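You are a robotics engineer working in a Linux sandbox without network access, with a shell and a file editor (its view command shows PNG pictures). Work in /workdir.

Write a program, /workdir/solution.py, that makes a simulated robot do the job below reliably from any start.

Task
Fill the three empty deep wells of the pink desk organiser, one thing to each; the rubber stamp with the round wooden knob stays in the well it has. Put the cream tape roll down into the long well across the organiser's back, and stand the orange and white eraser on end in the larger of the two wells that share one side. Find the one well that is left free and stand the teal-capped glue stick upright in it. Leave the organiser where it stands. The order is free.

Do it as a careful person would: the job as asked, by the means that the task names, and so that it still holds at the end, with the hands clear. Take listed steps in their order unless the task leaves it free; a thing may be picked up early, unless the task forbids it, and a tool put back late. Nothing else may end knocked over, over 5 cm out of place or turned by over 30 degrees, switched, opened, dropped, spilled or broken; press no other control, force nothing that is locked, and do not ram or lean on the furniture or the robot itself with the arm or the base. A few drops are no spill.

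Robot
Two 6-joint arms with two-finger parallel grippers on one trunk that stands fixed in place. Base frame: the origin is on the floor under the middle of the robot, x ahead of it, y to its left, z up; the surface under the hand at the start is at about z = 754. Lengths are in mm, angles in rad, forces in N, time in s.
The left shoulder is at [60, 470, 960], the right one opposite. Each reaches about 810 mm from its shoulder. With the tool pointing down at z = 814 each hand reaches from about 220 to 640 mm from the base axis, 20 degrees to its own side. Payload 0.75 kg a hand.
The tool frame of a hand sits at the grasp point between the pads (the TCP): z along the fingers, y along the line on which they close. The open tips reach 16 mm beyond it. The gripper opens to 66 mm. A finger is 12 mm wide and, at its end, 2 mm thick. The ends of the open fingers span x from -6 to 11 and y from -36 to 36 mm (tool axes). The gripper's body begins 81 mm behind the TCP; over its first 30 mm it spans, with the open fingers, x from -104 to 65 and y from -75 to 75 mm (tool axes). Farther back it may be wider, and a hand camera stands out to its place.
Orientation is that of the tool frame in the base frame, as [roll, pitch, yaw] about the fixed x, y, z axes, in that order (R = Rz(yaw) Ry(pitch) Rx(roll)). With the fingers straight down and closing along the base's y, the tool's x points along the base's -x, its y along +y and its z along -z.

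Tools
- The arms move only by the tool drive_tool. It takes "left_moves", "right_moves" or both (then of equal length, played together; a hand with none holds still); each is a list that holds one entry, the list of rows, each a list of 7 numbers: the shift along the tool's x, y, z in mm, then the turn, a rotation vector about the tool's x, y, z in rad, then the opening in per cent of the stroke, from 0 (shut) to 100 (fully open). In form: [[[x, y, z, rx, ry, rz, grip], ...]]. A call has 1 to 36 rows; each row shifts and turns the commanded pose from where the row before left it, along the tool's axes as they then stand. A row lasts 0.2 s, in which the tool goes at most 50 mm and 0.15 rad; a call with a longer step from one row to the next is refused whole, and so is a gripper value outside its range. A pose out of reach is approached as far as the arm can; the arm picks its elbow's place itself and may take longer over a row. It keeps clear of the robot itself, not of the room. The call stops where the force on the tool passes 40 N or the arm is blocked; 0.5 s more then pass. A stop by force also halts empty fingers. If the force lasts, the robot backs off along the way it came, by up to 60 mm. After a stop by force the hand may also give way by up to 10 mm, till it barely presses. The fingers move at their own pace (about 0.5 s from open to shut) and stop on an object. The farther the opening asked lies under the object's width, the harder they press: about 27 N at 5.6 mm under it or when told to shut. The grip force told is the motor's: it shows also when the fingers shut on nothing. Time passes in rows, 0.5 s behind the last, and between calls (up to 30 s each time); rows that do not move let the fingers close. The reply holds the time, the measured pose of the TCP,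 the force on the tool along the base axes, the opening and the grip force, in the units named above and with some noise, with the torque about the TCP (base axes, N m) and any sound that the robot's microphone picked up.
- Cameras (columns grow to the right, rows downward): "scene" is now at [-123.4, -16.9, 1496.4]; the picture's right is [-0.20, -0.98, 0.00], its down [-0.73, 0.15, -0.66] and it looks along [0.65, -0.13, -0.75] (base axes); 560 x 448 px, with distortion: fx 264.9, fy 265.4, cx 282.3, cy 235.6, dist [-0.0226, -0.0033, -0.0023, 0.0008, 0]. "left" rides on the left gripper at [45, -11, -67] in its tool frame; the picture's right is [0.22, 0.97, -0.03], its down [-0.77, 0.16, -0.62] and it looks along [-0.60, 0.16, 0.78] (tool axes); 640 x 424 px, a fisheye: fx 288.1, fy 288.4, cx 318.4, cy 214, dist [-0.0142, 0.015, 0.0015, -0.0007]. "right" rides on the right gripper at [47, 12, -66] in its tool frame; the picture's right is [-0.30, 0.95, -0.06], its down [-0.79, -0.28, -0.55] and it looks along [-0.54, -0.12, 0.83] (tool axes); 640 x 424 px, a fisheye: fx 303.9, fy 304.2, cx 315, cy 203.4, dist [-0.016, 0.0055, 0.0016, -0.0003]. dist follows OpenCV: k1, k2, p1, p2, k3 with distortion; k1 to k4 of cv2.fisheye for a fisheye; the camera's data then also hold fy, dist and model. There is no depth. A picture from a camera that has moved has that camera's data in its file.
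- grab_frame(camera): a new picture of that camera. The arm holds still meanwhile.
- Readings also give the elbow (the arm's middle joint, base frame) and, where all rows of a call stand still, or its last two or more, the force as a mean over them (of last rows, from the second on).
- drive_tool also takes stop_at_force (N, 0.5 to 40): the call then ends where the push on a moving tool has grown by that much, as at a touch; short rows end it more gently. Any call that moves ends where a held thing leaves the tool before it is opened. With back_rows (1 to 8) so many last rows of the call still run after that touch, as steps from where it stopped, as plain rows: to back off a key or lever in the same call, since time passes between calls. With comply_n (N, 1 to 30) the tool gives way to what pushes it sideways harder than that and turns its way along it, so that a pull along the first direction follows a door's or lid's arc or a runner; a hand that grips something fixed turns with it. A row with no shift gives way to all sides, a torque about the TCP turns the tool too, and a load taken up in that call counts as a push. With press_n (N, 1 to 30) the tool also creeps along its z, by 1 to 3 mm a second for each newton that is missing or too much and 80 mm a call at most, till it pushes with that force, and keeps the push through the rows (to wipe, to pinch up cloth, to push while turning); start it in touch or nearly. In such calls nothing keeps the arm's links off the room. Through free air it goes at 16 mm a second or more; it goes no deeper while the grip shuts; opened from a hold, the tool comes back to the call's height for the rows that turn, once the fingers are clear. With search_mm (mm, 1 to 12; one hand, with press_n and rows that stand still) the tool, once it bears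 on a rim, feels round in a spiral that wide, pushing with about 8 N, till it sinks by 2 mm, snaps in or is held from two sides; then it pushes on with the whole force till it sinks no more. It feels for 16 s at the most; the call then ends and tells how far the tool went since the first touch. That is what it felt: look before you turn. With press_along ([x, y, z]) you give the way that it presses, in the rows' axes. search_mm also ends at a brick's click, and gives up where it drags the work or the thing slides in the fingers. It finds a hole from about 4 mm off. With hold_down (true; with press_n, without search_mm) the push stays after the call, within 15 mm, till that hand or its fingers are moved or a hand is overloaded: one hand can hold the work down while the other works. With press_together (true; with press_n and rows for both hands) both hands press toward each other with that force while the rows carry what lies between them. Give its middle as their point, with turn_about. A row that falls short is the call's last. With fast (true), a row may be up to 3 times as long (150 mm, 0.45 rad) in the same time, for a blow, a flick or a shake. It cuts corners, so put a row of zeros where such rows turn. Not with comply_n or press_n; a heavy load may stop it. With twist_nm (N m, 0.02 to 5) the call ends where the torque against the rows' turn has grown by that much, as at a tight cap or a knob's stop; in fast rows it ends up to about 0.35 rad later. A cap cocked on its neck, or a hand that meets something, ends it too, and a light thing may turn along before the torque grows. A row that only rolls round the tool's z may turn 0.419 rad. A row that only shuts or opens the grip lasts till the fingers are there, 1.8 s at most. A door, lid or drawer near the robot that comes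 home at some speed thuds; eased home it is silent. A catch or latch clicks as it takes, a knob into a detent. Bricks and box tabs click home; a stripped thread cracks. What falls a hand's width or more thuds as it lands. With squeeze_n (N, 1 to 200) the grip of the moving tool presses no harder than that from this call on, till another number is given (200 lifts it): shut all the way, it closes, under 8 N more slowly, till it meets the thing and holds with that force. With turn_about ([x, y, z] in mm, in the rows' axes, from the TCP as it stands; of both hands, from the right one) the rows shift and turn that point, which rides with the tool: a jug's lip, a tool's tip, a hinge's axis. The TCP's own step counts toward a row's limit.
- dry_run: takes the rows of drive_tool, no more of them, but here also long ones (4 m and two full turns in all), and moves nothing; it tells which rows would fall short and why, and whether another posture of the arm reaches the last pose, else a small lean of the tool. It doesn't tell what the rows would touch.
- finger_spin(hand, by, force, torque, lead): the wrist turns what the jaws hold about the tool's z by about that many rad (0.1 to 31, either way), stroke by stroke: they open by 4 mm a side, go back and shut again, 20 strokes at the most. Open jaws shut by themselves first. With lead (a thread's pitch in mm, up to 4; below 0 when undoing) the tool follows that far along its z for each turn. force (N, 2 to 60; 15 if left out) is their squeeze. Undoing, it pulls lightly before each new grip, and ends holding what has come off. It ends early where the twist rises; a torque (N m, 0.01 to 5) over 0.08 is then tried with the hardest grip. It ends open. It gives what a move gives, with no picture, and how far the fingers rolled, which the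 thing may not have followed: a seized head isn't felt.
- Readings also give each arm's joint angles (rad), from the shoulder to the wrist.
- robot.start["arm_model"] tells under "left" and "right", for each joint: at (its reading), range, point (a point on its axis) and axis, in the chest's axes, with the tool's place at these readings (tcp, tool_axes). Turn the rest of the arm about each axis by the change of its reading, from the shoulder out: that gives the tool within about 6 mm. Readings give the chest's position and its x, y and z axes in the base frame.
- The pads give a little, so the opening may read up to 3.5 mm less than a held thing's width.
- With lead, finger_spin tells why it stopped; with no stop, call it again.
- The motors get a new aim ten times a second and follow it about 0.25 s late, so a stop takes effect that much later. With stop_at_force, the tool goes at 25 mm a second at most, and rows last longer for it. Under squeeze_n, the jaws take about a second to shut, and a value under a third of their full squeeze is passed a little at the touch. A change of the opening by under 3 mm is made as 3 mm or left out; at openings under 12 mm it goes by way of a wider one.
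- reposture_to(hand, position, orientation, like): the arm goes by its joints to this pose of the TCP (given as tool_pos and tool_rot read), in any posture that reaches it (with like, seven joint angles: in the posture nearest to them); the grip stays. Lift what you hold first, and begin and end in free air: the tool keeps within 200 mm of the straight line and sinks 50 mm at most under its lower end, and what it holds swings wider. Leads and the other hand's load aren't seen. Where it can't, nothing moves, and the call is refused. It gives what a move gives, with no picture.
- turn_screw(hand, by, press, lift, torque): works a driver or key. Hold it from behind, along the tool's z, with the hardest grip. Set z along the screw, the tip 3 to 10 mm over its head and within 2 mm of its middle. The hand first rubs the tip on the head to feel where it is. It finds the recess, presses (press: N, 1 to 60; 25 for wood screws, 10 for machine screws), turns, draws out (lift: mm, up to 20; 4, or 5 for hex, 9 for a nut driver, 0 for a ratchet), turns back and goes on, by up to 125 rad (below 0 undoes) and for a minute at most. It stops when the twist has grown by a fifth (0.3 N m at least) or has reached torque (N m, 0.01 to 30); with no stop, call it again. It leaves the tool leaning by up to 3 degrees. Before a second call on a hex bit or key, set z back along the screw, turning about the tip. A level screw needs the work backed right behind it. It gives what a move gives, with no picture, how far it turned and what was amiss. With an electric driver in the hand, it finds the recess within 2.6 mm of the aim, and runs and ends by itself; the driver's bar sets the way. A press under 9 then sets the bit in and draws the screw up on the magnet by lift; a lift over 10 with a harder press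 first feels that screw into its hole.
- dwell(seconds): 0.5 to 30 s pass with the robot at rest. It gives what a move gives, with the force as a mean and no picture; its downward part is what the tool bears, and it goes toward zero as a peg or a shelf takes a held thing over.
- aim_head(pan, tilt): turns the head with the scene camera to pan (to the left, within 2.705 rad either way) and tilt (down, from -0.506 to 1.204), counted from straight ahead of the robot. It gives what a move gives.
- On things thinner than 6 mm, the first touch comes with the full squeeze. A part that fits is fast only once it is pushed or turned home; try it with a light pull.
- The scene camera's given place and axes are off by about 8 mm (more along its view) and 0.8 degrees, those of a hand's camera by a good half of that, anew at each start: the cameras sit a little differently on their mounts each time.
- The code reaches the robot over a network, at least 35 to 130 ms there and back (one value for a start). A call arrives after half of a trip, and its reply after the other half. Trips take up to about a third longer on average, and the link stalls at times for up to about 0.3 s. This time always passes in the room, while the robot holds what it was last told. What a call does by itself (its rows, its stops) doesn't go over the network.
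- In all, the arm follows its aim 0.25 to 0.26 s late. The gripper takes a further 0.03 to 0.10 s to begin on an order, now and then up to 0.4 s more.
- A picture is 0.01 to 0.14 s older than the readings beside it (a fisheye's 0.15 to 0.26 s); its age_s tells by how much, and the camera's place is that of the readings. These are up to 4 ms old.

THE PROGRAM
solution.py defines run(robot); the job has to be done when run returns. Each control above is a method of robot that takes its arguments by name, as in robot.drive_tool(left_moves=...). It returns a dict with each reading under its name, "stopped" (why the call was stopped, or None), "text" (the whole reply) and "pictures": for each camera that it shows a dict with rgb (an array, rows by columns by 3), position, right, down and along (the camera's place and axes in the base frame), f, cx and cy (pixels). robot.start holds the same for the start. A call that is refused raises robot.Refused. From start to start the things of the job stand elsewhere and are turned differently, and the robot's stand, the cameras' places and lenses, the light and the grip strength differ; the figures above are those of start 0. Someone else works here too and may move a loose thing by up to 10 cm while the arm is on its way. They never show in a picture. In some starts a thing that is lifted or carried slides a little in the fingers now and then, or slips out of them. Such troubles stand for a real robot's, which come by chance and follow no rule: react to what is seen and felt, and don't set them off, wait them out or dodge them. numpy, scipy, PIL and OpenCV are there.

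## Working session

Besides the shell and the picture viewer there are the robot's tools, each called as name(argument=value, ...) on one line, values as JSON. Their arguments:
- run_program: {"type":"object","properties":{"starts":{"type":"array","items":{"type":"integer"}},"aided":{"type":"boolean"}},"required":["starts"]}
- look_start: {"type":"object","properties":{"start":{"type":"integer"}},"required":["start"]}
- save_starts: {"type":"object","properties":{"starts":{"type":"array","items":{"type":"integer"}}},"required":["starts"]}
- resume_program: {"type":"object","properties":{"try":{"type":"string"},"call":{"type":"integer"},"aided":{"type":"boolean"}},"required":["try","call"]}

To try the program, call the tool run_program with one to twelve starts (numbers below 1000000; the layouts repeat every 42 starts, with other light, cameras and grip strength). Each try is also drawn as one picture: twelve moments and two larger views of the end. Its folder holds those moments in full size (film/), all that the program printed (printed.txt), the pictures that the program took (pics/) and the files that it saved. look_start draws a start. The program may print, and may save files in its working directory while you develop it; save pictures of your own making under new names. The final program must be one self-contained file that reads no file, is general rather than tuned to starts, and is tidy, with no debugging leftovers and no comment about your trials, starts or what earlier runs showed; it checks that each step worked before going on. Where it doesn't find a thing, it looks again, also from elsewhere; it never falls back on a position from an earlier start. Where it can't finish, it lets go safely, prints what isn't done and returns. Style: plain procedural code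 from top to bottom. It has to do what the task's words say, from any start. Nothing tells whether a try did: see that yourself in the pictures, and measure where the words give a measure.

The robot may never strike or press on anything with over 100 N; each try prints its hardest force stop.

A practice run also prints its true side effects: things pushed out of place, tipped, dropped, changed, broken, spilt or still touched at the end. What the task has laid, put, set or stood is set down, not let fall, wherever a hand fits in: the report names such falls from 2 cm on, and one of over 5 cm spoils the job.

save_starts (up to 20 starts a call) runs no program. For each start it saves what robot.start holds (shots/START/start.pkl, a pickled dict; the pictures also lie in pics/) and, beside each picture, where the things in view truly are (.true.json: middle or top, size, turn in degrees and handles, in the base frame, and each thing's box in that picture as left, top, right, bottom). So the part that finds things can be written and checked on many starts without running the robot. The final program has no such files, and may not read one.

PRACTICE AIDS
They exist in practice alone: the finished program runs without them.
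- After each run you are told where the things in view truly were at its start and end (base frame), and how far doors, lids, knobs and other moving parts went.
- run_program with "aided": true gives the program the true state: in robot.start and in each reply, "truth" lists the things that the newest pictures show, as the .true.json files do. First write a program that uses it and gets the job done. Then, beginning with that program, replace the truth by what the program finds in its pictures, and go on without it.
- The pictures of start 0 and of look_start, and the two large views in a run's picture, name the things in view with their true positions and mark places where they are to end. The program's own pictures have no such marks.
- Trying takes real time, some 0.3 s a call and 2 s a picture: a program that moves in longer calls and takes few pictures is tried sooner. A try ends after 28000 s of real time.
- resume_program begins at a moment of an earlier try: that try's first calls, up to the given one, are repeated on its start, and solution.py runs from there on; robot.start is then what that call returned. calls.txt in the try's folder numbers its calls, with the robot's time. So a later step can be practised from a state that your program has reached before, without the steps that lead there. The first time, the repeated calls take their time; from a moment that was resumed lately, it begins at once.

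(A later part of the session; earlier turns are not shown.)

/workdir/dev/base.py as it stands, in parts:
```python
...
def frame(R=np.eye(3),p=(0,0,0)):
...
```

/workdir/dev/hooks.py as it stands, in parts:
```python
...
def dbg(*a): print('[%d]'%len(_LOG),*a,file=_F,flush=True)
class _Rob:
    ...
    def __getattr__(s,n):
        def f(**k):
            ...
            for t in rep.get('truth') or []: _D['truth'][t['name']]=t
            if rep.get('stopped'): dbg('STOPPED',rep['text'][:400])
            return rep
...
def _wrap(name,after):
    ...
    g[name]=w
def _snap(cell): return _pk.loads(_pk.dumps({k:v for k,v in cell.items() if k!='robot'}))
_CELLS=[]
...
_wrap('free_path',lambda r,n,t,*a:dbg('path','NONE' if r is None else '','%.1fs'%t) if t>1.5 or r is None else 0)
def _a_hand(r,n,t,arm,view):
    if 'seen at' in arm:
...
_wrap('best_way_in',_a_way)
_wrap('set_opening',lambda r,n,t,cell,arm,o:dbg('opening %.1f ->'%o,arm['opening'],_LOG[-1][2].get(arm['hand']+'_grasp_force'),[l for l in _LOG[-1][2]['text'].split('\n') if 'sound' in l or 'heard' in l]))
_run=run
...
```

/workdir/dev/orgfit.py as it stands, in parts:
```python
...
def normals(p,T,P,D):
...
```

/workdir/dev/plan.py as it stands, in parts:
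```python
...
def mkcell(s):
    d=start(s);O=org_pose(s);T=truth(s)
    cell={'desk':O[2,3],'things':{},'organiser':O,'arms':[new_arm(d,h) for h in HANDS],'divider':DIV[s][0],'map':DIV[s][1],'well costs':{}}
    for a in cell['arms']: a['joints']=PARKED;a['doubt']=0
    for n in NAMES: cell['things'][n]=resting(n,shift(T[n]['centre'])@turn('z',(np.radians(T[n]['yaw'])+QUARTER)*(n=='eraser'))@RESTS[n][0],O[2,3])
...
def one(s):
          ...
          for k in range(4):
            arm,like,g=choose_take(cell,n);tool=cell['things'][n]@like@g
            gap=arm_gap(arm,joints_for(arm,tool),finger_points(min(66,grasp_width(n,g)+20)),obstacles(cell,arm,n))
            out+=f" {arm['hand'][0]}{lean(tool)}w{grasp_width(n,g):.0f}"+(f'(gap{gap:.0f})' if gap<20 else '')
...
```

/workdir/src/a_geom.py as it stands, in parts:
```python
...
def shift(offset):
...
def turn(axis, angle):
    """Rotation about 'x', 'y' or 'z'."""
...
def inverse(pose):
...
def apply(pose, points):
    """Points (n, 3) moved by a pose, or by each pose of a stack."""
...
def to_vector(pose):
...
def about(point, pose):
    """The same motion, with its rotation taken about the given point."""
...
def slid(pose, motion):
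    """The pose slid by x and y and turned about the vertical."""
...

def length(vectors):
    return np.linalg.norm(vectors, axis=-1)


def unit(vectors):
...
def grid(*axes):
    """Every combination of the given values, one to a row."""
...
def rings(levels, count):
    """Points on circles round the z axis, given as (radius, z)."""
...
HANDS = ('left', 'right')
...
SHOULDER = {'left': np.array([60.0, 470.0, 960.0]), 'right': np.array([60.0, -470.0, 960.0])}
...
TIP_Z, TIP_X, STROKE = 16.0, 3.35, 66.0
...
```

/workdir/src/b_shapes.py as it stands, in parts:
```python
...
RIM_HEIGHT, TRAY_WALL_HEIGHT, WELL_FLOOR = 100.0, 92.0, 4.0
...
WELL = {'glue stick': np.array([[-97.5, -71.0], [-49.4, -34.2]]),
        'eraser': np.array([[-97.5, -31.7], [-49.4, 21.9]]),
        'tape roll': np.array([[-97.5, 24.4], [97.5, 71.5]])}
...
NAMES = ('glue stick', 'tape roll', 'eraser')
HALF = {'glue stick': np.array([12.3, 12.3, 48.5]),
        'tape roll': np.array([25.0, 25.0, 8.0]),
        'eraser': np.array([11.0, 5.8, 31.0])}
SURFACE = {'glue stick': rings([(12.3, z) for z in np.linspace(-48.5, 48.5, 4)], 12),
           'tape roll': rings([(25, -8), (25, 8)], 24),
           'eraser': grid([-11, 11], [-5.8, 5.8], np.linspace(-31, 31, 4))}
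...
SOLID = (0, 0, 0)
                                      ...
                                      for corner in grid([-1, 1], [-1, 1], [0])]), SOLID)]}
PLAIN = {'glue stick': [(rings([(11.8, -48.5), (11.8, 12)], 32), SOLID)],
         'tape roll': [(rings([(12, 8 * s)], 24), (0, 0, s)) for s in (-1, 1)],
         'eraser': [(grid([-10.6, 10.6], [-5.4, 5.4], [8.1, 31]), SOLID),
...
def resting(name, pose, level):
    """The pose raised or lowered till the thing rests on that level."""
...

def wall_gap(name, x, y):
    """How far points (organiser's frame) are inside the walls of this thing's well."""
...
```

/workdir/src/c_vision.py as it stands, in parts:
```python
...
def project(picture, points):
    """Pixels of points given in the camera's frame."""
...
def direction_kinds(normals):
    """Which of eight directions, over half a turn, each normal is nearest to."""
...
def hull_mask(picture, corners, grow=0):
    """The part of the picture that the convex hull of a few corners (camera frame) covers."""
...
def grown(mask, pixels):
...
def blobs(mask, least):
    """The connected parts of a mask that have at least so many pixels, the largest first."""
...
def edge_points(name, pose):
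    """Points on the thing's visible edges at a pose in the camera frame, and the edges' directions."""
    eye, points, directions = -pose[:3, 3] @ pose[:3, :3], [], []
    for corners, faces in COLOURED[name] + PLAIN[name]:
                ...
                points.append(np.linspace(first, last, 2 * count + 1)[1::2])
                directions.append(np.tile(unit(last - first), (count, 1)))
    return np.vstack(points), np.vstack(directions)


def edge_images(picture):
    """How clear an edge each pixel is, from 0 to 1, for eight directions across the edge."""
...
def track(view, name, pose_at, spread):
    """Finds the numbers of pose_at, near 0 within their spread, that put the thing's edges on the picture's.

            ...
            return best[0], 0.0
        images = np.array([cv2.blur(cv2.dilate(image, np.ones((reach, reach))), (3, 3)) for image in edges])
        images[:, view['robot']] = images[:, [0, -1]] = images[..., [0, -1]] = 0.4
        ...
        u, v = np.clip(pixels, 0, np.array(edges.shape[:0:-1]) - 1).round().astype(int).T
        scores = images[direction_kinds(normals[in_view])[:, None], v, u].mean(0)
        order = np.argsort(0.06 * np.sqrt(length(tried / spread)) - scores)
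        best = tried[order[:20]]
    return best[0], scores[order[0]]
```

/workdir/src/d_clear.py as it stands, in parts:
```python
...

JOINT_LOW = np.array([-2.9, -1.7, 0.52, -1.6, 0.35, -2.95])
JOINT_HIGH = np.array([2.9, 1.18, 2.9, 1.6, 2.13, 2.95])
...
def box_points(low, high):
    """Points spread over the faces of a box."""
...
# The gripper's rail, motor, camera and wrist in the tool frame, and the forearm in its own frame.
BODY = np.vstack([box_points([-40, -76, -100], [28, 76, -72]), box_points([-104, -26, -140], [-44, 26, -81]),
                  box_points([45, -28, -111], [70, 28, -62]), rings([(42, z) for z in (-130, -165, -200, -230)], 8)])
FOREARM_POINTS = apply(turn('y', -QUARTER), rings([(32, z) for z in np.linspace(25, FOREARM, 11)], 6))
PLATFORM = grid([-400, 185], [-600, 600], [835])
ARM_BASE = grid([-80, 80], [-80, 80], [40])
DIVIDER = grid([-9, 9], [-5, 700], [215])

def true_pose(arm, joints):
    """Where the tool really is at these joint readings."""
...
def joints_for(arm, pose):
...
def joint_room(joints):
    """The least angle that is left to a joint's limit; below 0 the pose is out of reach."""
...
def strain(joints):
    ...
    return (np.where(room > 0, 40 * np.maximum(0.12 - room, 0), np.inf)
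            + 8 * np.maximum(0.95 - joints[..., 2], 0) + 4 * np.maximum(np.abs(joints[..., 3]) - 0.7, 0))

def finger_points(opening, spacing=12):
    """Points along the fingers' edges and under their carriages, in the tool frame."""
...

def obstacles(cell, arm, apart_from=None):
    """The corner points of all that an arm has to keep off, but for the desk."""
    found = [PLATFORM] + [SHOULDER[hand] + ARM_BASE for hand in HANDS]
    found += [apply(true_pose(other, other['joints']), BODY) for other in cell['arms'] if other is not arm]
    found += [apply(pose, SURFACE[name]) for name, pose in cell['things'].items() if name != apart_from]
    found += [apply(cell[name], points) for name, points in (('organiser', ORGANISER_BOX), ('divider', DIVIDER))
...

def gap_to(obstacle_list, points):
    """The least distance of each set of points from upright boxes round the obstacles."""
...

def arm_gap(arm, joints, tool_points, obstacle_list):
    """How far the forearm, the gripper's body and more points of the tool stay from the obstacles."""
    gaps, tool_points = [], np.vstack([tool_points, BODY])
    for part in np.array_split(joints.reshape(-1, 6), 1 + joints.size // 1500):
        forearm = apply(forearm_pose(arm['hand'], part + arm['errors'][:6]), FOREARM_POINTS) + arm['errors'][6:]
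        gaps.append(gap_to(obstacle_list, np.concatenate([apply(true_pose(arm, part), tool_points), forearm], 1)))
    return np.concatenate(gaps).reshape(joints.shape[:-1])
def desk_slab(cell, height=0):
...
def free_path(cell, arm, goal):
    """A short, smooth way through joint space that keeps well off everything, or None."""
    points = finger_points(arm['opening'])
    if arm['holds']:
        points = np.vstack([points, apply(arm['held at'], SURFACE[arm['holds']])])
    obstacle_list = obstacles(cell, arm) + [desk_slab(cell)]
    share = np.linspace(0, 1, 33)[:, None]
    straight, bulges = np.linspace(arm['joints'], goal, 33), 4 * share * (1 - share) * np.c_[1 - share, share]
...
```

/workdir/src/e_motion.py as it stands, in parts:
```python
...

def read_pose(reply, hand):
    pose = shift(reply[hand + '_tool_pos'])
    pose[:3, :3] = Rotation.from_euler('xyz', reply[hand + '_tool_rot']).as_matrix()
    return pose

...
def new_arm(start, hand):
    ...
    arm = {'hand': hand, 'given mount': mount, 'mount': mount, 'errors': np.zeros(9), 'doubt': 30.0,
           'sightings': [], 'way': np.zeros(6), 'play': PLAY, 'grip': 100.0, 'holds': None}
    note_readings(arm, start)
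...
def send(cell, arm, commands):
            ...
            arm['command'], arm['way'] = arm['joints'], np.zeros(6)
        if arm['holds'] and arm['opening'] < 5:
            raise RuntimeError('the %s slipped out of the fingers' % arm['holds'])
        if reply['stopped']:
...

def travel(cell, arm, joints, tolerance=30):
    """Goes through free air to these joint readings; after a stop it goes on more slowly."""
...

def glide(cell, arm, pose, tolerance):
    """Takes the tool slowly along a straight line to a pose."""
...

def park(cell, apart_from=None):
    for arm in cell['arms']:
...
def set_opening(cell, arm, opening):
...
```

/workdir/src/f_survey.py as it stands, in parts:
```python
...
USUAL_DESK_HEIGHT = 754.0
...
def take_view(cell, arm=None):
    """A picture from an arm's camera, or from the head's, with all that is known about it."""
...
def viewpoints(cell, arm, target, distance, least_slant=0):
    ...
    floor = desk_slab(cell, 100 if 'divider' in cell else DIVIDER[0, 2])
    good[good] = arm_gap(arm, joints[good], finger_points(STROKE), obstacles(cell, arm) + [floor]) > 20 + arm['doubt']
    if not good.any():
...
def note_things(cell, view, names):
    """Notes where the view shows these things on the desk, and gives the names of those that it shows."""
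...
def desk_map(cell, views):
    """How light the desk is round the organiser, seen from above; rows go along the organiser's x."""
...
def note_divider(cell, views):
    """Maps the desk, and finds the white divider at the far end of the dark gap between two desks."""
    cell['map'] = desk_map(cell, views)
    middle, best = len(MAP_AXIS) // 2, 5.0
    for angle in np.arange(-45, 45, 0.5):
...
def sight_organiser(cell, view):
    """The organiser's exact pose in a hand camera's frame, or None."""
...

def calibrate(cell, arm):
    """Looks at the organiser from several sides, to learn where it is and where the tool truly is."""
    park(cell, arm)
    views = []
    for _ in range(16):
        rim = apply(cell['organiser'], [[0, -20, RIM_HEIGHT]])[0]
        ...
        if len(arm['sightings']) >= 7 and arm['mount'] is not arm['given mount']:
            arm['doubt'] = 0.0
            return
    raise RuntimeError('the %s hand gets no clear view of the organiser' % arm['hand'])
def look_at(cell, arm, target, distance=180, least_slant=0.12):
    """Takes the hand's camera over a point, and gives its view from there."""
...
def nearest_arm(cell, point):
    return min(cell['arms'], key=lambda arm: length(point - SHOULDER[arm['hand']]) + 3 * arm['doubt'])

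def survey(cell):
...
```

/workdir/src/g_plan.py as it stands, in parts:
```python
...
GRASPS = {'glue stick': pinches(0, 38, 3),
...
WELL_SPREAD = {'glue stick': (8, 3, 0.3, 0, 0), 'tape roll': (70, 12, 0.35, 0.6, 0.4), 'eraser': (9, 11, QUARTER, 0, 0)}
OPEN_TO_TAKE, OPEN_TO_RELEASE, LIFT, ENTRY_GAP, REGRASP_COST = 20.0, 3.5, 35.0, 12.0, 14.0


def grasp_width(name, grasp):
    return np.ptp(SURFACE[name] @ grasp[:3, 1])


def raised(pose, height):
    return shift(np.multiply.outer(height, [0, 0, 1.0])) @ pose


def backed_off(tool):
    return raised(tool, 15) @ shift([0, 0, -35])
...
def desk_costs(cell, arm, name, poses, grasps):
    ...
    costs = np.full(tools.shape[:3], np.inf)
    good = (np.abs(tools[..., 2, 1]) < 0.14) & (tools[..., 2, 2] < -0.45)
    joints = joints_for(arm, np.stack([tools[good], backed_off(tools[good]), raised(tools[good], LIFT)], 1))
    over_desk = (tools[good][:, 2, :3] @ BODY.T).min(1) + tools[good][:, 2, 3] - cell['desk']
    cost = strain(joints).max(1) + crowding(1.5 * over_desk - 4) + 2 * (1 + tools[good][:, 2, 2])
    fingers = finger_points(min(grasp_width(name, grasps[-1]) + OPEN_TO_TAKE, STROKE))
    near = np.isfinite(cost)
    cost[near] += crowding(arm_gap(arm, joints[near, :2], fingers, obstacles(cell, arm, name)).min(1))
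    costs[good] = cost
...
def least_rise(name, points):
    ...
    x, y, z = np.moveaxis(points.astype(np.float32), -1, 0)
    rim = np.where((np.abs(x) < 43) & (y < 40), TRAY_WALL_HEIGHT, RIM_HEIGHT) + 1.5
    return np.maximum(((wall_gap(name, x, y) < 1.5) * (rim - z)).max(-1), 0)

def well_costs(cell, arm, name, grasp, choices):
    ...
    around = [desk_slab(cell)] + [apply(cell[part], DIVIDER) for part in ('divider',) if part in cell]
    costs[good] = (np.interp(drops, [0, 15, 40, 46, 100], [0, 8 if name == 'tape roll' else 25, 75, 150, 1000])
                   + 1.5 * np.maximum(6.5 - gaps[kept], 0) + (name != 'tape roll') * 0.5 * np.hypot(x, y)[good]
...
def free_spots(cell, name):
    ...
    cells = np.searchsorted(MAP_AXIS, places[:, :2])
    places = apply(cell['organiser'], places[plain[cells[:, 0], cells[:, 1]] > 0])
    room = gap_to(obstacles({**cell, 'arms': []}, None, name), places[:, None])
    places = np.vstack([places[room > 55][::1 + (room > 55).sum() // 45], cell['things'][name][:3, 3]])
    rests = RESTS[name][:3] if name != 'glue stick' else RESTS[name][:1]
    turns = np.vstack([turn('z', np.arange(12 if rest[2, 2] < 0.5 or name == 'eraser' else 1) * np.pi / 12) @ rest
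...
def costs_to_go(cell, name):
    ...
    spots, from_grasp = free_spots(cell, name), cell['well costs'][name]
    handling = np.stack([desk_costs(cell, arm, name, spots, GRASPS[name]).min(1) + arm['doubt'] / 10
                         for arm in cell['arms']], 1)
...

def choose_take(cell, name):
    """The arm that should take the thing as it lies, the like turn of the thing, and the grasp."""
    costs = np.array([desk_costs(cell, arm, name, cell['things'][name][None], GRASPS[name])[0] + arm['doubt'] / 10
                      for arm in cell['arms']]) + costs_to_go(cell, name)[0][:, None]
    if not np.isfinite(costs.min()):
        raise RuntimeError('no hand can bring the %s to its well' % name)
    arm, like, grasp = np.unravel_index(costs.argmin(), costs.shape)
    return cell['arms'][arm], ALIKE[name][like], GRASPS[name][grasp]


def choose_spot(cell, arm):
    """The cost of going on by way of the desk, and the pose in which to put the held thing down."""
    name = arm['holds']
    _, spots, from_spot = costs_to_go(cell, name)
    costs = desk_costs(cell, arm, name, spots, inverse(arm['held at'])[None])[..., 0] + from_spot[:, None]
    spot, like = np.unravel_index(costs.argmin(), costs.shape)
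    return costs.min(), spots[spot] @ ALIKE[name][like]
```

View /tmp/m.png

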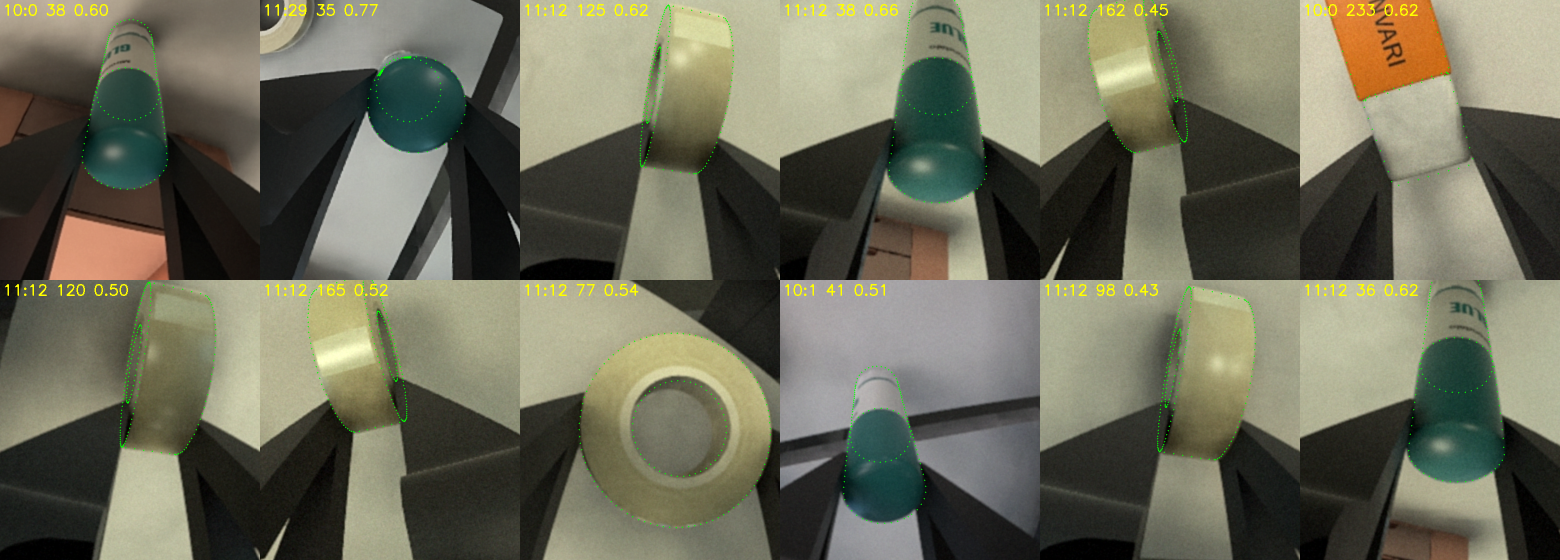

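```bash
cd /workdir && python3 - <<'EOF'
import re
def sub(f,a,b,n=1):
    s=open('src/'+f).read();assert a in s,(f,a);open('src/'+f,'w').write(s.replace(a,b) if n==0 else s.replace(a,b,n))
sub('b_shapes.py',"""[(rings([(11.8, -48.5), (11.8, 12)], 32), SOLID)],""","""[(rings([(11.8, -48.5), (11.8, 12)], 32), SOLID), (rings([(11.8, 48)], 24), (0, 0, 1))],""")
sub('b_shapes.py',"[(rings([(12, 8 * s)], 24), (0, 0, s)) for s in (-1, 1)]","[(rings([(r, 8 * s)], 24), (0, 0, s)) for s in (-1, 1) for r in (12.4, 15)]")
sub('b_shapes.py','''def wall_gap(''','''def depth_inside(name, points):
    """How deep points of a thing's frame lie under its outer surface."""
    depths = HALF[name] - np.abs(points)
    if name != 'eraser':
        depths[:, 0] = HALF[name][0] - length(points[:, :2])
    return depths.min(1)


def wall_gap(''')
sub('c_vision.py',"""                directions.append(np.tile(unit(last - first), (count, 1)))
    return np.vstack(points), np.vstack(directions)


def edge_images""","""                directions.append(np.tile((last - first) / count, (count, 1)))
    points, directions = np.vstack(points), np.vstack(directions)
    visible = depth_inside(name, points + 8 * unit(eye - points)) < 0.9
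    return points[visible], directions[visible]


def edge_images""")
sub('c_vision.py',"and the edges' directions.\"\"\"\n    eye","and the steps between them.\"\"\"\n    eye")
sub('c_vision.py',"""        images = np.array([cv2.blur""","""        weights = length(project(picture, apply(pose_at(best[0]), points + directions)) - pixels)[in_view]
        images = np.array([cv2.blur""")
sub('c_vision.py',"scores = images[direction_kinds(normals[in_view])[:, None], v, u].mean(0)","scores = np.average(images[direction_kinds(normals[in_view])[:, None], v, u], 0, weights)")
sub('c_vision.py',"best = tried[order[:20]]","best = tried[order[:count // 50]]")

sub('d_clear.py',"[-2.9, -1.7, 0.52,","[-2.9, -1.7, 0.7,")
sub('d_clear.py',"box_points([-40, -76, -100], [28, 76, -72])","box_points([-40, -76, -108], [28, 76, -80])")
sub('d_clear.py',"[-400, 185]","[-400, 182]")
sub('d_clear.py',"DIVIDER = grid([-9, 9]","DIVIDER = grid([-11, 11]")
sub('d_clear.py',"8 * np.maximum(0.95 - joints[..., 2], 0)","25 * np.maximum(1 - joints[..., 2], 0)")
sub('d_clear.py','''def obstacles(cell, arm, apart_from=None):
    """The corner points of all that an arm has to keep off, but for the desk."""
    found = [PLATFORM] + [SHOULDER[hand] + ARM_BASE for hand in HANDS]
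    found += [apply(true_pose(other, other['joints']), BODY) for other in cell['arms'] if other is not arm]
''','''def tool_points(arm):
    """Points on the fingers and on what they hold, in the tool frame."""
    held = [apply(arm['held at'], SURFACE[arm['holds']])] if arm['holds'] else []
    return np.vstack([finger_points(arm['opening'])] + held)


def standing_obstacles(cell, apart_from=None):
    """The corner points of all that stands on or at the desk."""
    found = [PLATFORM] + [SHOULDER[hand] + ARM_BASE for hand in HANDS]
''')
sub('d_clear.py','''def gap_to(''','''def obstacles(cell, arm):
    """The standing obstacles and the other arm's gripper."""
    return standing_obstacles(cell) + [apply(true_pose(other, other['joints']), BODY)
                                       for other in cell['arms'] if other is not arm]


def gap_to(''')
sub('d_clear.py',"def arm_gap(arm, joints, tool_points, obstacle_list):","def arm_gap(arm, joints, points, obstacle_list):")
sub('d_clear.py',"gaps, tool_points = [], np.vstack([tool_points, BODY])","gaps, points = [], np.vstack([points, BODY])")
sub('d_clear.py',"apply(true_pose(arm, part), tool_points)","apply(true_pose(arm, part), points)")
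sub('d_clear.py',"""    points = finger_points(arm['opening'])
    if arm['holds']:
        points = np.vstack([points, apply(arm['held at'], SURFACE[arm['holds']])])
    obstacle_list = obstacles(cell, arm) + [desk_slab(cell)]
""","""    points, obstacle_list = tool_points(arm), obstacles(cell, arm) + [desk_slab(cell)]
""")

sub('e_motion.py',"""        if arm['holds'] and arm['opening'] < 5:
            raise RuntimeError('the %s slipped out of the fingers' % arm['holds'])""","""        if arm['holds'] and arm['opening'] < 0.7 * grasp_width(arm['holds'], inverse(arm['held at'])):
            name, arm['holds'] = arm['holds'], None
            raise RuntimeError('the %s slipped out of the fingers' % name)""")
sub('e_motion.py',"'sightings': [], 'way'","'handicap': 3.0, 'sightings': [], 'way'")
sub('e_motion.py','''def park(cell''','''def back_out(cell, arm):
    """Raises the tool straight up till it is clear of everything, and opens empty fingers."""
    poses = raised(true_pose(arm, arm['joints']), np.arange(0, 150, 10))
    joints = joints_for(arm, poses)
    gaps = arm_gap(arm, joints, tool_points(arm), standing_obstacles(cell) + [desk_slab(cell, 30)])
    best = np.where(joint_room(joints) > -0.1, np.minimum(gaps, 12), -np.inf).argmax()
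    if best:
        glide(cell, arm, poses[best])
    if not arm['holds'] and arm['grip'] < 100:
        set_opening(cell, arm, STROKE)


def park(cell''')
sub('e_motion.py',"def glide(cell, arm, pose, tolerance):","def glide(cell, arm, pose, tolerance=ROUGH):")
sub('e_motion.py',"tolerance=30","tolerance=ROUGH")
sub('e_motion.py',"\n\n\ndef read_pose","\nFINE, ROUGH = 1.8, 30.0\n\n\ndef read_pose")
sub('g_plan.py','''def grasp_width(name, grasp):
    return np.ptp(SURFACE[name] @ grasp[:3, 1])


def raised(pose, height):
    return shift(np.multiply.outer(height, [0, 0, 1.0])) @ pose


''','')
sub('b_shapes.py','def depth_inside(','''def grasp_width(name, grasp):
    """The thing's width between the fingers, with the tool at this pose in its frame."""
    return np.ptp(SURFACE[name] @ grasp[:3, 1])


def depth_inside(''')
sub('a_geom.py','def length(','''def raised(pose, height):
    return shift(np.multiply.outer(height, [0, 0, 1.0])) @ pose


def length(''')

sub('f_survey.py',"finger_points(STROKE), obstacles","tool_points(arm), obstacles")
sub('f_survey.py',"""    park(cell, arm)
    views = []
""","""    park(cell, arm)
    views, arm['handicap'] = [], 5 * arm['handicap']
""")
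sub('f_survey.py',"            arm['doubt'] = 0.0\n","            arm['doubt'] = arm['handicap'] = 0.0\n")
sub('f_survey.py',"+ 3 * arm['doubt'])","+ 30 * arm['handicap'])")
sub('f_survey.py',"    cell['map'] = desk_map(cell, views)\n","    cell['map'], cell['map frame'] = desk_map(cell, views), cell['organiser']\n")
sub('f_survey.py','''def calibrate(''','''def note_organiser(cell, view, point):
    """Sets the organiser's pose right at one of its points; gives by how much, or None if it doesn't show."""
    seen = sight_organiser(cell, view)
    if seen is None:
        return None
    off = to_vector(about(-point, inverse(cell['organiser']) @ view['camera'] @ seen))
    if abs(off[2]) > 5 or length(off[3:5]) > 0.05:
        return None
    motion = about(point, slid(np.eye(4), off[[0, 1, 5]]))
    cell['organiser'] = cell['organiser'] @ motion
    for arm in cell['arms']:
        arm['sightings'] = [(joints, pose @ motion) for joints, pose in arm['sightings']]
    if length(off[:2]) > 10:
        cell['well costs'] = {}
    return length(off[:2])


def calibrate(''')

sub('g_plan.py',"obstacles(cell, arm, name)).min(1))","standing_obstacles(cell, name)).min(1))")
sub('g_plan.py',"gap_to(obstacles({**cell, 'arms': []}, None, name), places[:, None])","gap_to(standing_obstacles(cell, name), places[:, None])")
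sub('g_plan.py',"places = apply(cell['organiser'], places[","places = apply(cell['map frame'], places[")
sub('g_plan.py',"    places = np.vstack([places[room > 55][::1 + (room > 55).sum() // 45], cell['things'][name][:3, 3]])\n","    places = places[room > 55][::1 + (room > 55).sum() // 45]\n")
sub('g_plan.py',"arm['doubt'] / 10","arm['handicap']",0)
sub('g_plan.py',"(np.abs(tools[..., 2, 1]) < 0.14)","(np.abs(tools[..., 2, 1]) < 0.25)")
sub('g_plan.py',"+ 2 * (1 + tools[good][:, 2, 2])","+ 2 * (1 + tools[good][:, 2, 2])\n    cost += 400 * tools[good][:, 2, 1] ** 2")
sub('g_plan.py',"""RIM_HEIGHT) + 1.5
    return np.maximum(((wall_gap(name, x, y) < 1.5) * (rim - z)).max(-1), 0)""","""RIM_HEIGHT) + RIM_GAP
    return np.maximum(((wall_gap(name, x, y) < RIM_GAP) * (rim - z)).max(-1), 0.5)""")
sub('g_plan.py',"OPEN_TO_TAKE, OPEN_TO_RELEASE, LIFT, ENTRY_GAP, REGRASP_COST = 20.0, 3.5, 35.0, 12.0, 14.0","""SKEWS = turn('z', [0, -0.12, 0.12, -0.24, 0.24])
OPEN_TO_TAKE, OPEN_TO_RELEASE = 20.0, 3.5
LIFT, ENTRY_GAP, RIM_GAP, REGRASP_COST = 35.0, 12.0, 2.5, 14.0""")
sub('g_plan.py',"np.interp(drops, [0, 15, 40, 46, 100], [0, 8 if name == 'tape roll' else 25, 75, 150, 1000])","np.interp(drops, [0, 18, 42, 48, 100], [0, 9 if name == 'tape roll' else 22, 50, 70, 400])")
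s=open('src/g_plan.py').read()
a=s.index("def choose_take(");b=s.index("def choose_spot(")
s=s[:a]+'''def choose_take(cell, name):
    """The arm that should take the thing as it lies, the tool's pose at it, and the grasp once it is held.

    The two differ where the tool has to come at a skew, which goes when the fingers close.
    """
    pose = cell['things'][name]
    skewed = resting(name, pose @ SKEWS, apply(pose, SURFACE[name])[:, 2].min())
    costs = np.array([desk_costs(cell, arm, name, skewed, GRASPS[name]) + arm['handicap'] + to_go
                      for arm, to_go in zip(cell['arms'], costs_to_go(cell, name)[0])])
    if not np.isfinite(costs.min()):
        del cell['things'][name]
        raise RuntimeError('no hand can bring the %s to its well' % name)
    arm, skew, like, grasp = np.unravel_index(costs.argmin(), costs.shape)
    grasp = ALIKE[name][like] @ GRASPS[name][grasp]
    return cell['arms'][arm], inverse(pose) @ skewed[skew] @ grasp, grasp


'''+s[b:]
open('src/g_plan.py','w').write(s)
EOF
cat > src/h_handle.py <<'EOF'
# ------------------------------------------------------------------ checking

def well_mouth(name):
    return np.r_[WELL[name].mean(0), RIM_HEIGHT]


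def moved_by(name, pose, before):
    return length(apply(pose, SURFACE[name]) - apply(before, SURFACE[name])).max()


def still_there(cell, view, name):
    """Tells whether a close view shows the thing about where it was, and notes its exact pose."""
    before, to_camera = cell['things'][name], inverse(view['camera'])
    numbers, score = track(view, name, lambda n: to_camera @ raised(slid(before, n), n[..., 3]), [5, 5, 0.15, 1.5])
    if score > 0.35:
        cell['things'][name] = raised(slid(before, numbers), numbers[3])
    return score > 0.35


def slid_in_fingers(numbers):
    """A shift, and a swing about the line between the fingertips."""
    return shift(numbers[..., :3]) @ about([TIP_X, 0, TIP_Z], turn('y', numbers[..., 3]))


def has_slid(arm, view):
    """Tells whether the held thing has slid or swung between the fingers, and notes how."""
    def pose_at(numbers):
        return inverse(arm['mount']) @ slid_in_fingers(numbers) @ arm['held at']

    numbers, score = track(view, arm['holds'], pose_at, [9, 1.5, 9, 0.4])
    if score < track(view, arm['holds'], pose_at, [0.8, 0.8, 0.8, 0.012])[1] + 0.06:
        return False
    arm['held at'] = slid_in_fingers(numbers * [1, 0, 1, 1]) @ arm['held at']
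    return True


def area_in_well(cell, view, name):
    """How many square mm of what shows through the well's mouth are far less red than its walls."""
    mouth = grid(*(WELL[name] + [[2], [-2]]).T, [RIM_HEIGHT])
    inside = hull_mask(view['picture'], apply(inverse(view['camera']) @ cell['organiser'], mouth))
    inside &= ~view['robot'] & ~grown(~view['organiser'], 12)
    red = view['tints'][0]
    if not inside.any():
        return 0.0
    other = inside & (red < (-0.15 if name == 'glue stick' else 0.55 * np.percentile(red[inside], 70)))
    scale = length(apply(cell['organiser'], mouth).mean(0) - view['camera'][:3, 3]) / view['picture']['f']
    return sum(blob.sum() for blob in blobs(~grown(~other, 1), 5)[:1]) * scale ** 2


def shows_in_well(cell, name):
    """Looks into the thing's well, from up to three sides."""
    point = apply(cell['organiser'], [well_mouth(name)])[0]
    for least_slant in (0, 0, 0.03):
        view = look_at(cell, nearest_arm(cell, point), point, 170, least_slant)
        if note_organiser(cell, view, well_mouth(name)) is not None and area_in_well(cell, view, name) > 50:
            return True
    return False


def search_for(cell, name):
    """Looks for a thing with the head, and then with the hands all round the organiser."""
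    park(cell)
    if note_things(cell, take_view(cell), [name]):
        return
    for point in apply(cell['organiser'], grid([0, 200, -200], [-170, -300, 0, 170], [0])):
        if note_things(cell, look_at(cell, nearest_arm(cell, point), point, 300, 0), [name]):
            return
    raise RuntimeError('the %s is nowhere in view' % name)


# ------------------------------------------------------------------ taking and putting

def plan_take(cell, name):
    """Looks at the thing from near by, if need be with both hands, and chooses how to take it."""
    arm = nearest_arm(cell, cell['things'][name][:3, 3])
    for _ in range(3):
        point, looked_with = cell['things'][name][:3, 3], arm
        if not note_things(cell, look_at(cell, arm, point), [name]):
            del cell['things'][name]
            raise RuntimeError('the %s is not where it was' % name)
        arm, approach, grasp = choose_take(cell, name)
        if arm is looked_with and length(cell['things'][name][:3, 3] - point) < 40:
            break
    return arm, approach, grasp


def take(cell, name):
    """Picks the thing up, and gives the arm that holds it."""
    arm, approach, grasp = plan_take(cell, name)
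    width = grasp_width(name, grasp)
    park(cell, arm)
    set_opening(cell, arm, width + OPEN_TO_TAKE)
    travel(cell, arm, joints_for(arm, backed_off(cell['things'][name] @ approach)), 2 * FINE)
    if not still_there(cell, take_view(cell, arm), name):
        raise RuntimeError('the %s has moved' % name)
    for short in (20, 0):
        glide(cell, arm, cell['things'][name] @ approach @ shift([0, 0, -short]), FINE)
    if not still_there(cell, take_view(cell, arm), name):
        raise RuntimeError('the %s has moved' % name)
    tool = true_pose(arm, arm['joints'])
    set_opening(cell, arm, 0)
    if not -4 < arm['opening'] - width < 2.5:
        set_opening(cell, arm, width + OPEN_TO_TAKE)
        raise RuntimeError('the fingers missed the %s' % name)
    off = to_vector(about([-TIP_X, 0, -TIP_Z], inverse(tool) @ cell['things'].pop(name) @ approach))
    arm['holds'], arm['held at'] = name, slid_in_fingers(off[[0, 1, 2, 4]] * [1, 0, 1, 1]) @ inverse(grasp)
    glide(cell, arm, raised(tool, LIFT))
    return arm


def let_go(cell, arm):
    """Opens the fingers just enough, and gives the thing's width."""
    width = grasp_width(arm['holds'], inverse(arm['held at']))
    arm['holds'] = None
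    set_opening(cell, arm, width + OPEN_TO_RELEASE)
    return width


def put_on_desk(cell, arm, spot):
    name, tool = arm['holds'], spot @ inverse(arm['held at'])
    travel(cell, arm, joints_for(arm, raised(tool, LIFT)))
    glide(cell, arm, raised(tool, 10), FINE)
    if has_slid(arm, take_view(cell, arm)):
        raise RuntimeError('the %s slid in the fingers' % name)
    glide(cell, arm, raised(tool, 0.5), 2 * FINE)
    cell['things'][name] = spot
    set_opening(cell, arm, let_go(cell, arm) + OPEN_TO_TAKE)
    glide(cell, arm, backed_off(tool))


def put_into_well(cell, arm, tool):
    name, lowest = arm['holds'], inverse(cell['organiser']) @ tool
    depth = RIM_HEIGHT - apply(lowest @ arm['held at'], SURFACE[name])[:, 2].min()
    travel(cell, arm, joints_for(arm, raised(tool, depth + ENTRY_GAP)))
    view = take_view(cell, arm)
    if has_slid(arm, view):
        raise RuntimeError('the %s slid in the fingers' % name)
    view['hidden'] |= hull_mask(view['picture'], apply(inverse(arm['mount']) @ arm['held at'], SURFACE[name]), 6)
    note_organiser(cell, view, well_mouth(name))
    tool = cell['organiser'] @ lowest
    glide(cell, arm, raised(tool, depth + 4), 2 * FINE)
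    glide(cell, arm, raised(tool, depth - 12), 2 * FINE)
    if has_slid(arm, take_view(cell, arm)):
        raise RuntimeError('the %s slid in the fingers' % name)
    glide(cell, arm, raised(tool, 12), FINE)
    glide(cell, arm, tool)
    let_go(cell, arm)
    glide(cell, arm, raised(tool, depth + ENTRY_GAP))
    back_out(cell, arm)


def next_step(cell, name):
    """Brings the thing one step nearer to its well; tells whether it is seen in there."""
    arm = next((arm for arm in cell['arms'] if arm['holds']), None)
    if arm is None:
        if name not in cell['things']:
            if shows_in_well(cell, name):
                return True
            search_for(cell, name)
        arm = take(cell, name)
    has_slid(arm, take_view(cell, arm))
    desk_cost, spot = choose_spot(cell, arm)
    well_cost, tool = way_into_well(cell, arm, name, inverse(arm['held at']), 10)
    if well_cost < desk_cost + 8:
        put_into_well(cell, arm, tool)
    elif np.isfinite(desk_cost):
        put_on_desk(cell, arm, spot)
    else:
        raise RuntimeError('there is no place for the %s' % name)
    return False


def put_away(cell, name):
    for _ in range(14):
        try:
            for arm in cell['arms']:
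                back_out(cell, arm)
            if next_step(cell, name):
                return True
        except (RuntimeError, cell['robot'].Refused) as trouble:
            print('Trying again:', trouble)
    return False


EOF
cat > src/z_run.py <<'EOF'
def run(robot):
    cell = {'robot': robot, 'arms': [new_arm(robot.start, hand) for hand in HANDS], 'desk': USUAL_DESK_HEIGHT,
            'things': {}, 'well costs': {}, 'chance': np.random.default_rng(0)}
    survey(cell)
    for name in NAMES:
        if not put_away(cell, name):
            print('Not done:', name)
    park(cell)
EOF
python3 - <<'EOF'
s=open('/workdir/dev/hooks.py').read()
a=s.index("def _a_hand(");b=s.index("_wrap('set_opening'")
s=s[:a]+'''_wrap('track',lambda r,n,t,view,name,f,sp:dbg('track',{4:'desk'}[4] if sp[2]<.5 else 'wide' if sp[0]>3 else 'tight',r[0]*np.where(np.array(sp)<.5,57.3,1),'%.2f'%r[1]))
_lean=lambda T:int(round(np.degrees(np.arccos(np.clip(-T[2,2],-1,1)))*(1 if T[2,0]>0 else -1)))
_wrap('choose_take',lambda r,n,t,cell,name:dbg('plan take',name,r[0]['hand'],'lean',_lean(cell['things'][name]@r[1]),'%.1fs'%t))
def _a_way(r,n,t,cell,arm,name,g,rounds):
    if rounds<6: return
    if not np.isfinite(r[0]): return dbg('no way in')
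    P=r[1]@arm['held at'];dbg('way in',name,'cost %.0f lean'%r[0],_lean(r[1]),'drop %.0f'%(apply(P,SURFACE[arm['holds']])[:,2].min()-cell['desk']-4),'at',(inverse(cell['organiser'])@P)[:3,3])
_wrap('way_into_well',_a_way)
_wrap('choose_spot',lambda r,n,t,cell,arm:dbg('spot cost %.0f'%r[0],r[1][:3,3],'lean',_lean(r[1]@inverse(arm['held at']))))
_wrap('note_organiser',lambda r,n,t,*a:dbg('organiser off',r and round(r,1)))
_wrap('area_in_well',lambda r,n,t,c,v,name:dbg('area',name,round(r)))
_print=print
def print(*a,**k):
    if not k: dbg('PRINT',*a)
    _print(*a,**k)
'''+s[b:]
s=s.replace("rep['text'][:400]","rep['stopped'][:150]")
s=s.replace("if k!='robot'","if k not in('robot',)")
open('/workdir/dev/hooks.py','w').write(s)
s=open('/workdir/dev/plan.py').read()
s=s.replace("'well costs':{}}","'well costs':{},'map frame':O}").replace("a['doubt']=0","a['doubt']=a['handicap']=0")
s=s.replace("arm,like,g=choose_take(cell,n);tool=cell['things'][n]@like@g","arm,ap,g=choose_take(cell,n);tool=cell['things'][n]@ap").replace("like@g","g").replace("obstacles(cell,arm,n)","standing_obstacles(cell,n)")
open('/workdir/dev/plan.py','w').write(s)
EOF
bash build.sh dev; cd dev; python3 hand2.py | head -12; OMP_NUM_THREADS=1 timeout 500 python3 plan.py 0 1 9 12 41 23 27 29 38 14 18 31
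```

```text
1573 solution.py
g score [0.73 0.8  0.86 0.74 0.66 0.84 0.77 0.78 0.83 0.72 0.76 0.75 0.64 0.67 0.8  0.9  0.85 0.82] 
 dev [0.9 0.6 0.4 1.1 2.  1.9 3.4 0.9 0.8 2.4 3.  2.5 2.8 1.2 2.1 4.6 3.8 2.2] 
 rec [ 1.7  1.8  0.6  0.7  0.5  0.7  0.3  1.2  0.4  1.   0.6  1.8  1.2  3.3  1.2 24.   0.1  1.1]
t score [0.79 0.82 0.79 0.65 0.75 0.74 0.64 0.75 0.74 0.63 0.75 0.75 0.74 0.62 0.73 0.5  0.61 0.61 0.8  0.82 0.81 0.8  0.81 0.81 0.68 0.58 0.65 0.49 0.54 0.72 0.51 0.7  0.61 0.49 0.56 0.73 0.69 0.71 0.61
 0.66 0.66] 
 dev [0.4 0.4 0.6 0.  0.  0.  0.2 0.2 0.2 0.  0.  0.  0.3 0.6 0.7 1.  1.2 0.7 1.3 1.1 1.4 1.4 0.7 1.3 1.3 1.6 5.6 0.6 0.3 1.9 1.3 1.  0.  0.8 0.9 0.7 0.6 0.8 0.2 0.9 0.5] 
 rec [1.5 0.8 1.9 0.5 0.1 0.9 0.9 0.5 0.1 0.7 0.5 0.4 0.9 0.4 0.7 1.  0.9 0.  0.3 0.8 4.4 6.3 2.2 3.8 0.4 0.6 1.5 1.  1.  3.7 4.6 2.8 4.6 5.4 0.6 0.4 0.4 1.5 0.3 0.3 0.9]
e score [0.87 0.89 0.89 0.75 0.83 0.73 0.86 0.83 0.92 0.87 0.85 0.79 0.82 0.85 0.77] 
 dev [3.5 2.8 2.1 5.1 5.1 6.1 0.9 0.9 0.7 0.  0.1 0.9 1.5 0.8 1. ] 
 rec [0.9 2.4 1.3 0.9 1.3 7.1 0.7 0.2 0.3 0.4 1.4 1.4 1.3 1.1 0.8]
0.311171293258667
 0 | G l-15w25>W-15 drop 2 c4 q1.19 | T l35w50>D-55 l-2w16>W-39 drop 43 c64 q0.93 | E r31w22>D-60 l-25w12>W-25 drop 23 c28 q1.13  15s
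 1 | G l-5w25>W-5 drop 1 c2 q1.68 | T l35w50>D-55 l-5w50>W-5 drop 21 c15 q1.07 | E r30w22>D-60 l0w12>W0 drop 10 c12 q1.44  17s
 9 | G l-30w25>W-30 drop 6 c8 q1.18 | T l35w50>D-55 l2w16>W-39 drop 44 c61 q0.99 | E r30w22>D-60 l-30w12>W-30 drop 20 c30 q1.01  9s
12 | G l-25w25>W-25 drop 4 c6 q1.20 | T r35w50>D-55 r-2w16>W-45 drop 52 c114 q0.79 | E r-40w22>D50 l-35w12>W-35 drop 27 c32 q1.13  12s
41 | G l-30w24>W-30 drop 6 c9 q1.15 | T r35w50>D-55 r-2w16>W-41 drop 47 c72 q0.99 | E r-10w22>D-10 r-40w22>D50 l-40w12>W-40 drop 31 c39 q1.05  15s
23 | G l35w24>W35 drop 8 c11 q1.15 | T r35w50>D-55 r2w16>W-36 drop 38 c47 q0.97 | E r31w22(gap8)>D-60 l-35w12>W-35 drop 31 c39 q1.10  19s
27 | G r-45w25>W-45 drop 13 c16 q1.10 | T r35w50>D-55 r0w16>W-35 drop 37 c42 q1.03 | E r-35w22>D55 r-45w12>W-45 drop 37 c46 q1.01  13s
29 | G l30w24>W30 drop 11 c14 q1.35 | T l35w50>D-55 l0w16>W-37 drop 43 c66 q0.92(gap18) | E l40w22>W-50 drop 42 c53 q1.05  11s
38 | G l35w25>W35 drop 14 c17 q1.36 | T r-45w50>D45 r2w16>W-37 drop 42 c52 q1.01 | E r-40w22>D50 l-35w12>W-35 drop 31 c41 q1.11(gap20)  13s
14 | G l30w24>W30 drop 11 c14 q2.05 | T l35w50>D-55 l5w50>W3 drop 19 c11 q1.38 | E l-35w22>D55 l10w12>W10 drop 13 c22 q1.71(gap11)  7s
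18 | G l25w25>W25 drop 12 c15 q1.52 | T r35w50(gap12)>D-55 l-15w50(gap18)>W-13 drop 24 c24 q0.98 | E r30w22(gap11)>D-60 l10w12>W10 drop 13 c24 q1.06(gap12)  9s
31 | G l35w25>W35 drop 14 c17 q1.15 | T r35w50>D-55 r0w16>W-35 drop 38 c43 q1.07 | E r35w22>D-55 l-30w12>W-30 drop 25 c37 q1.06(gap17)  12s
```

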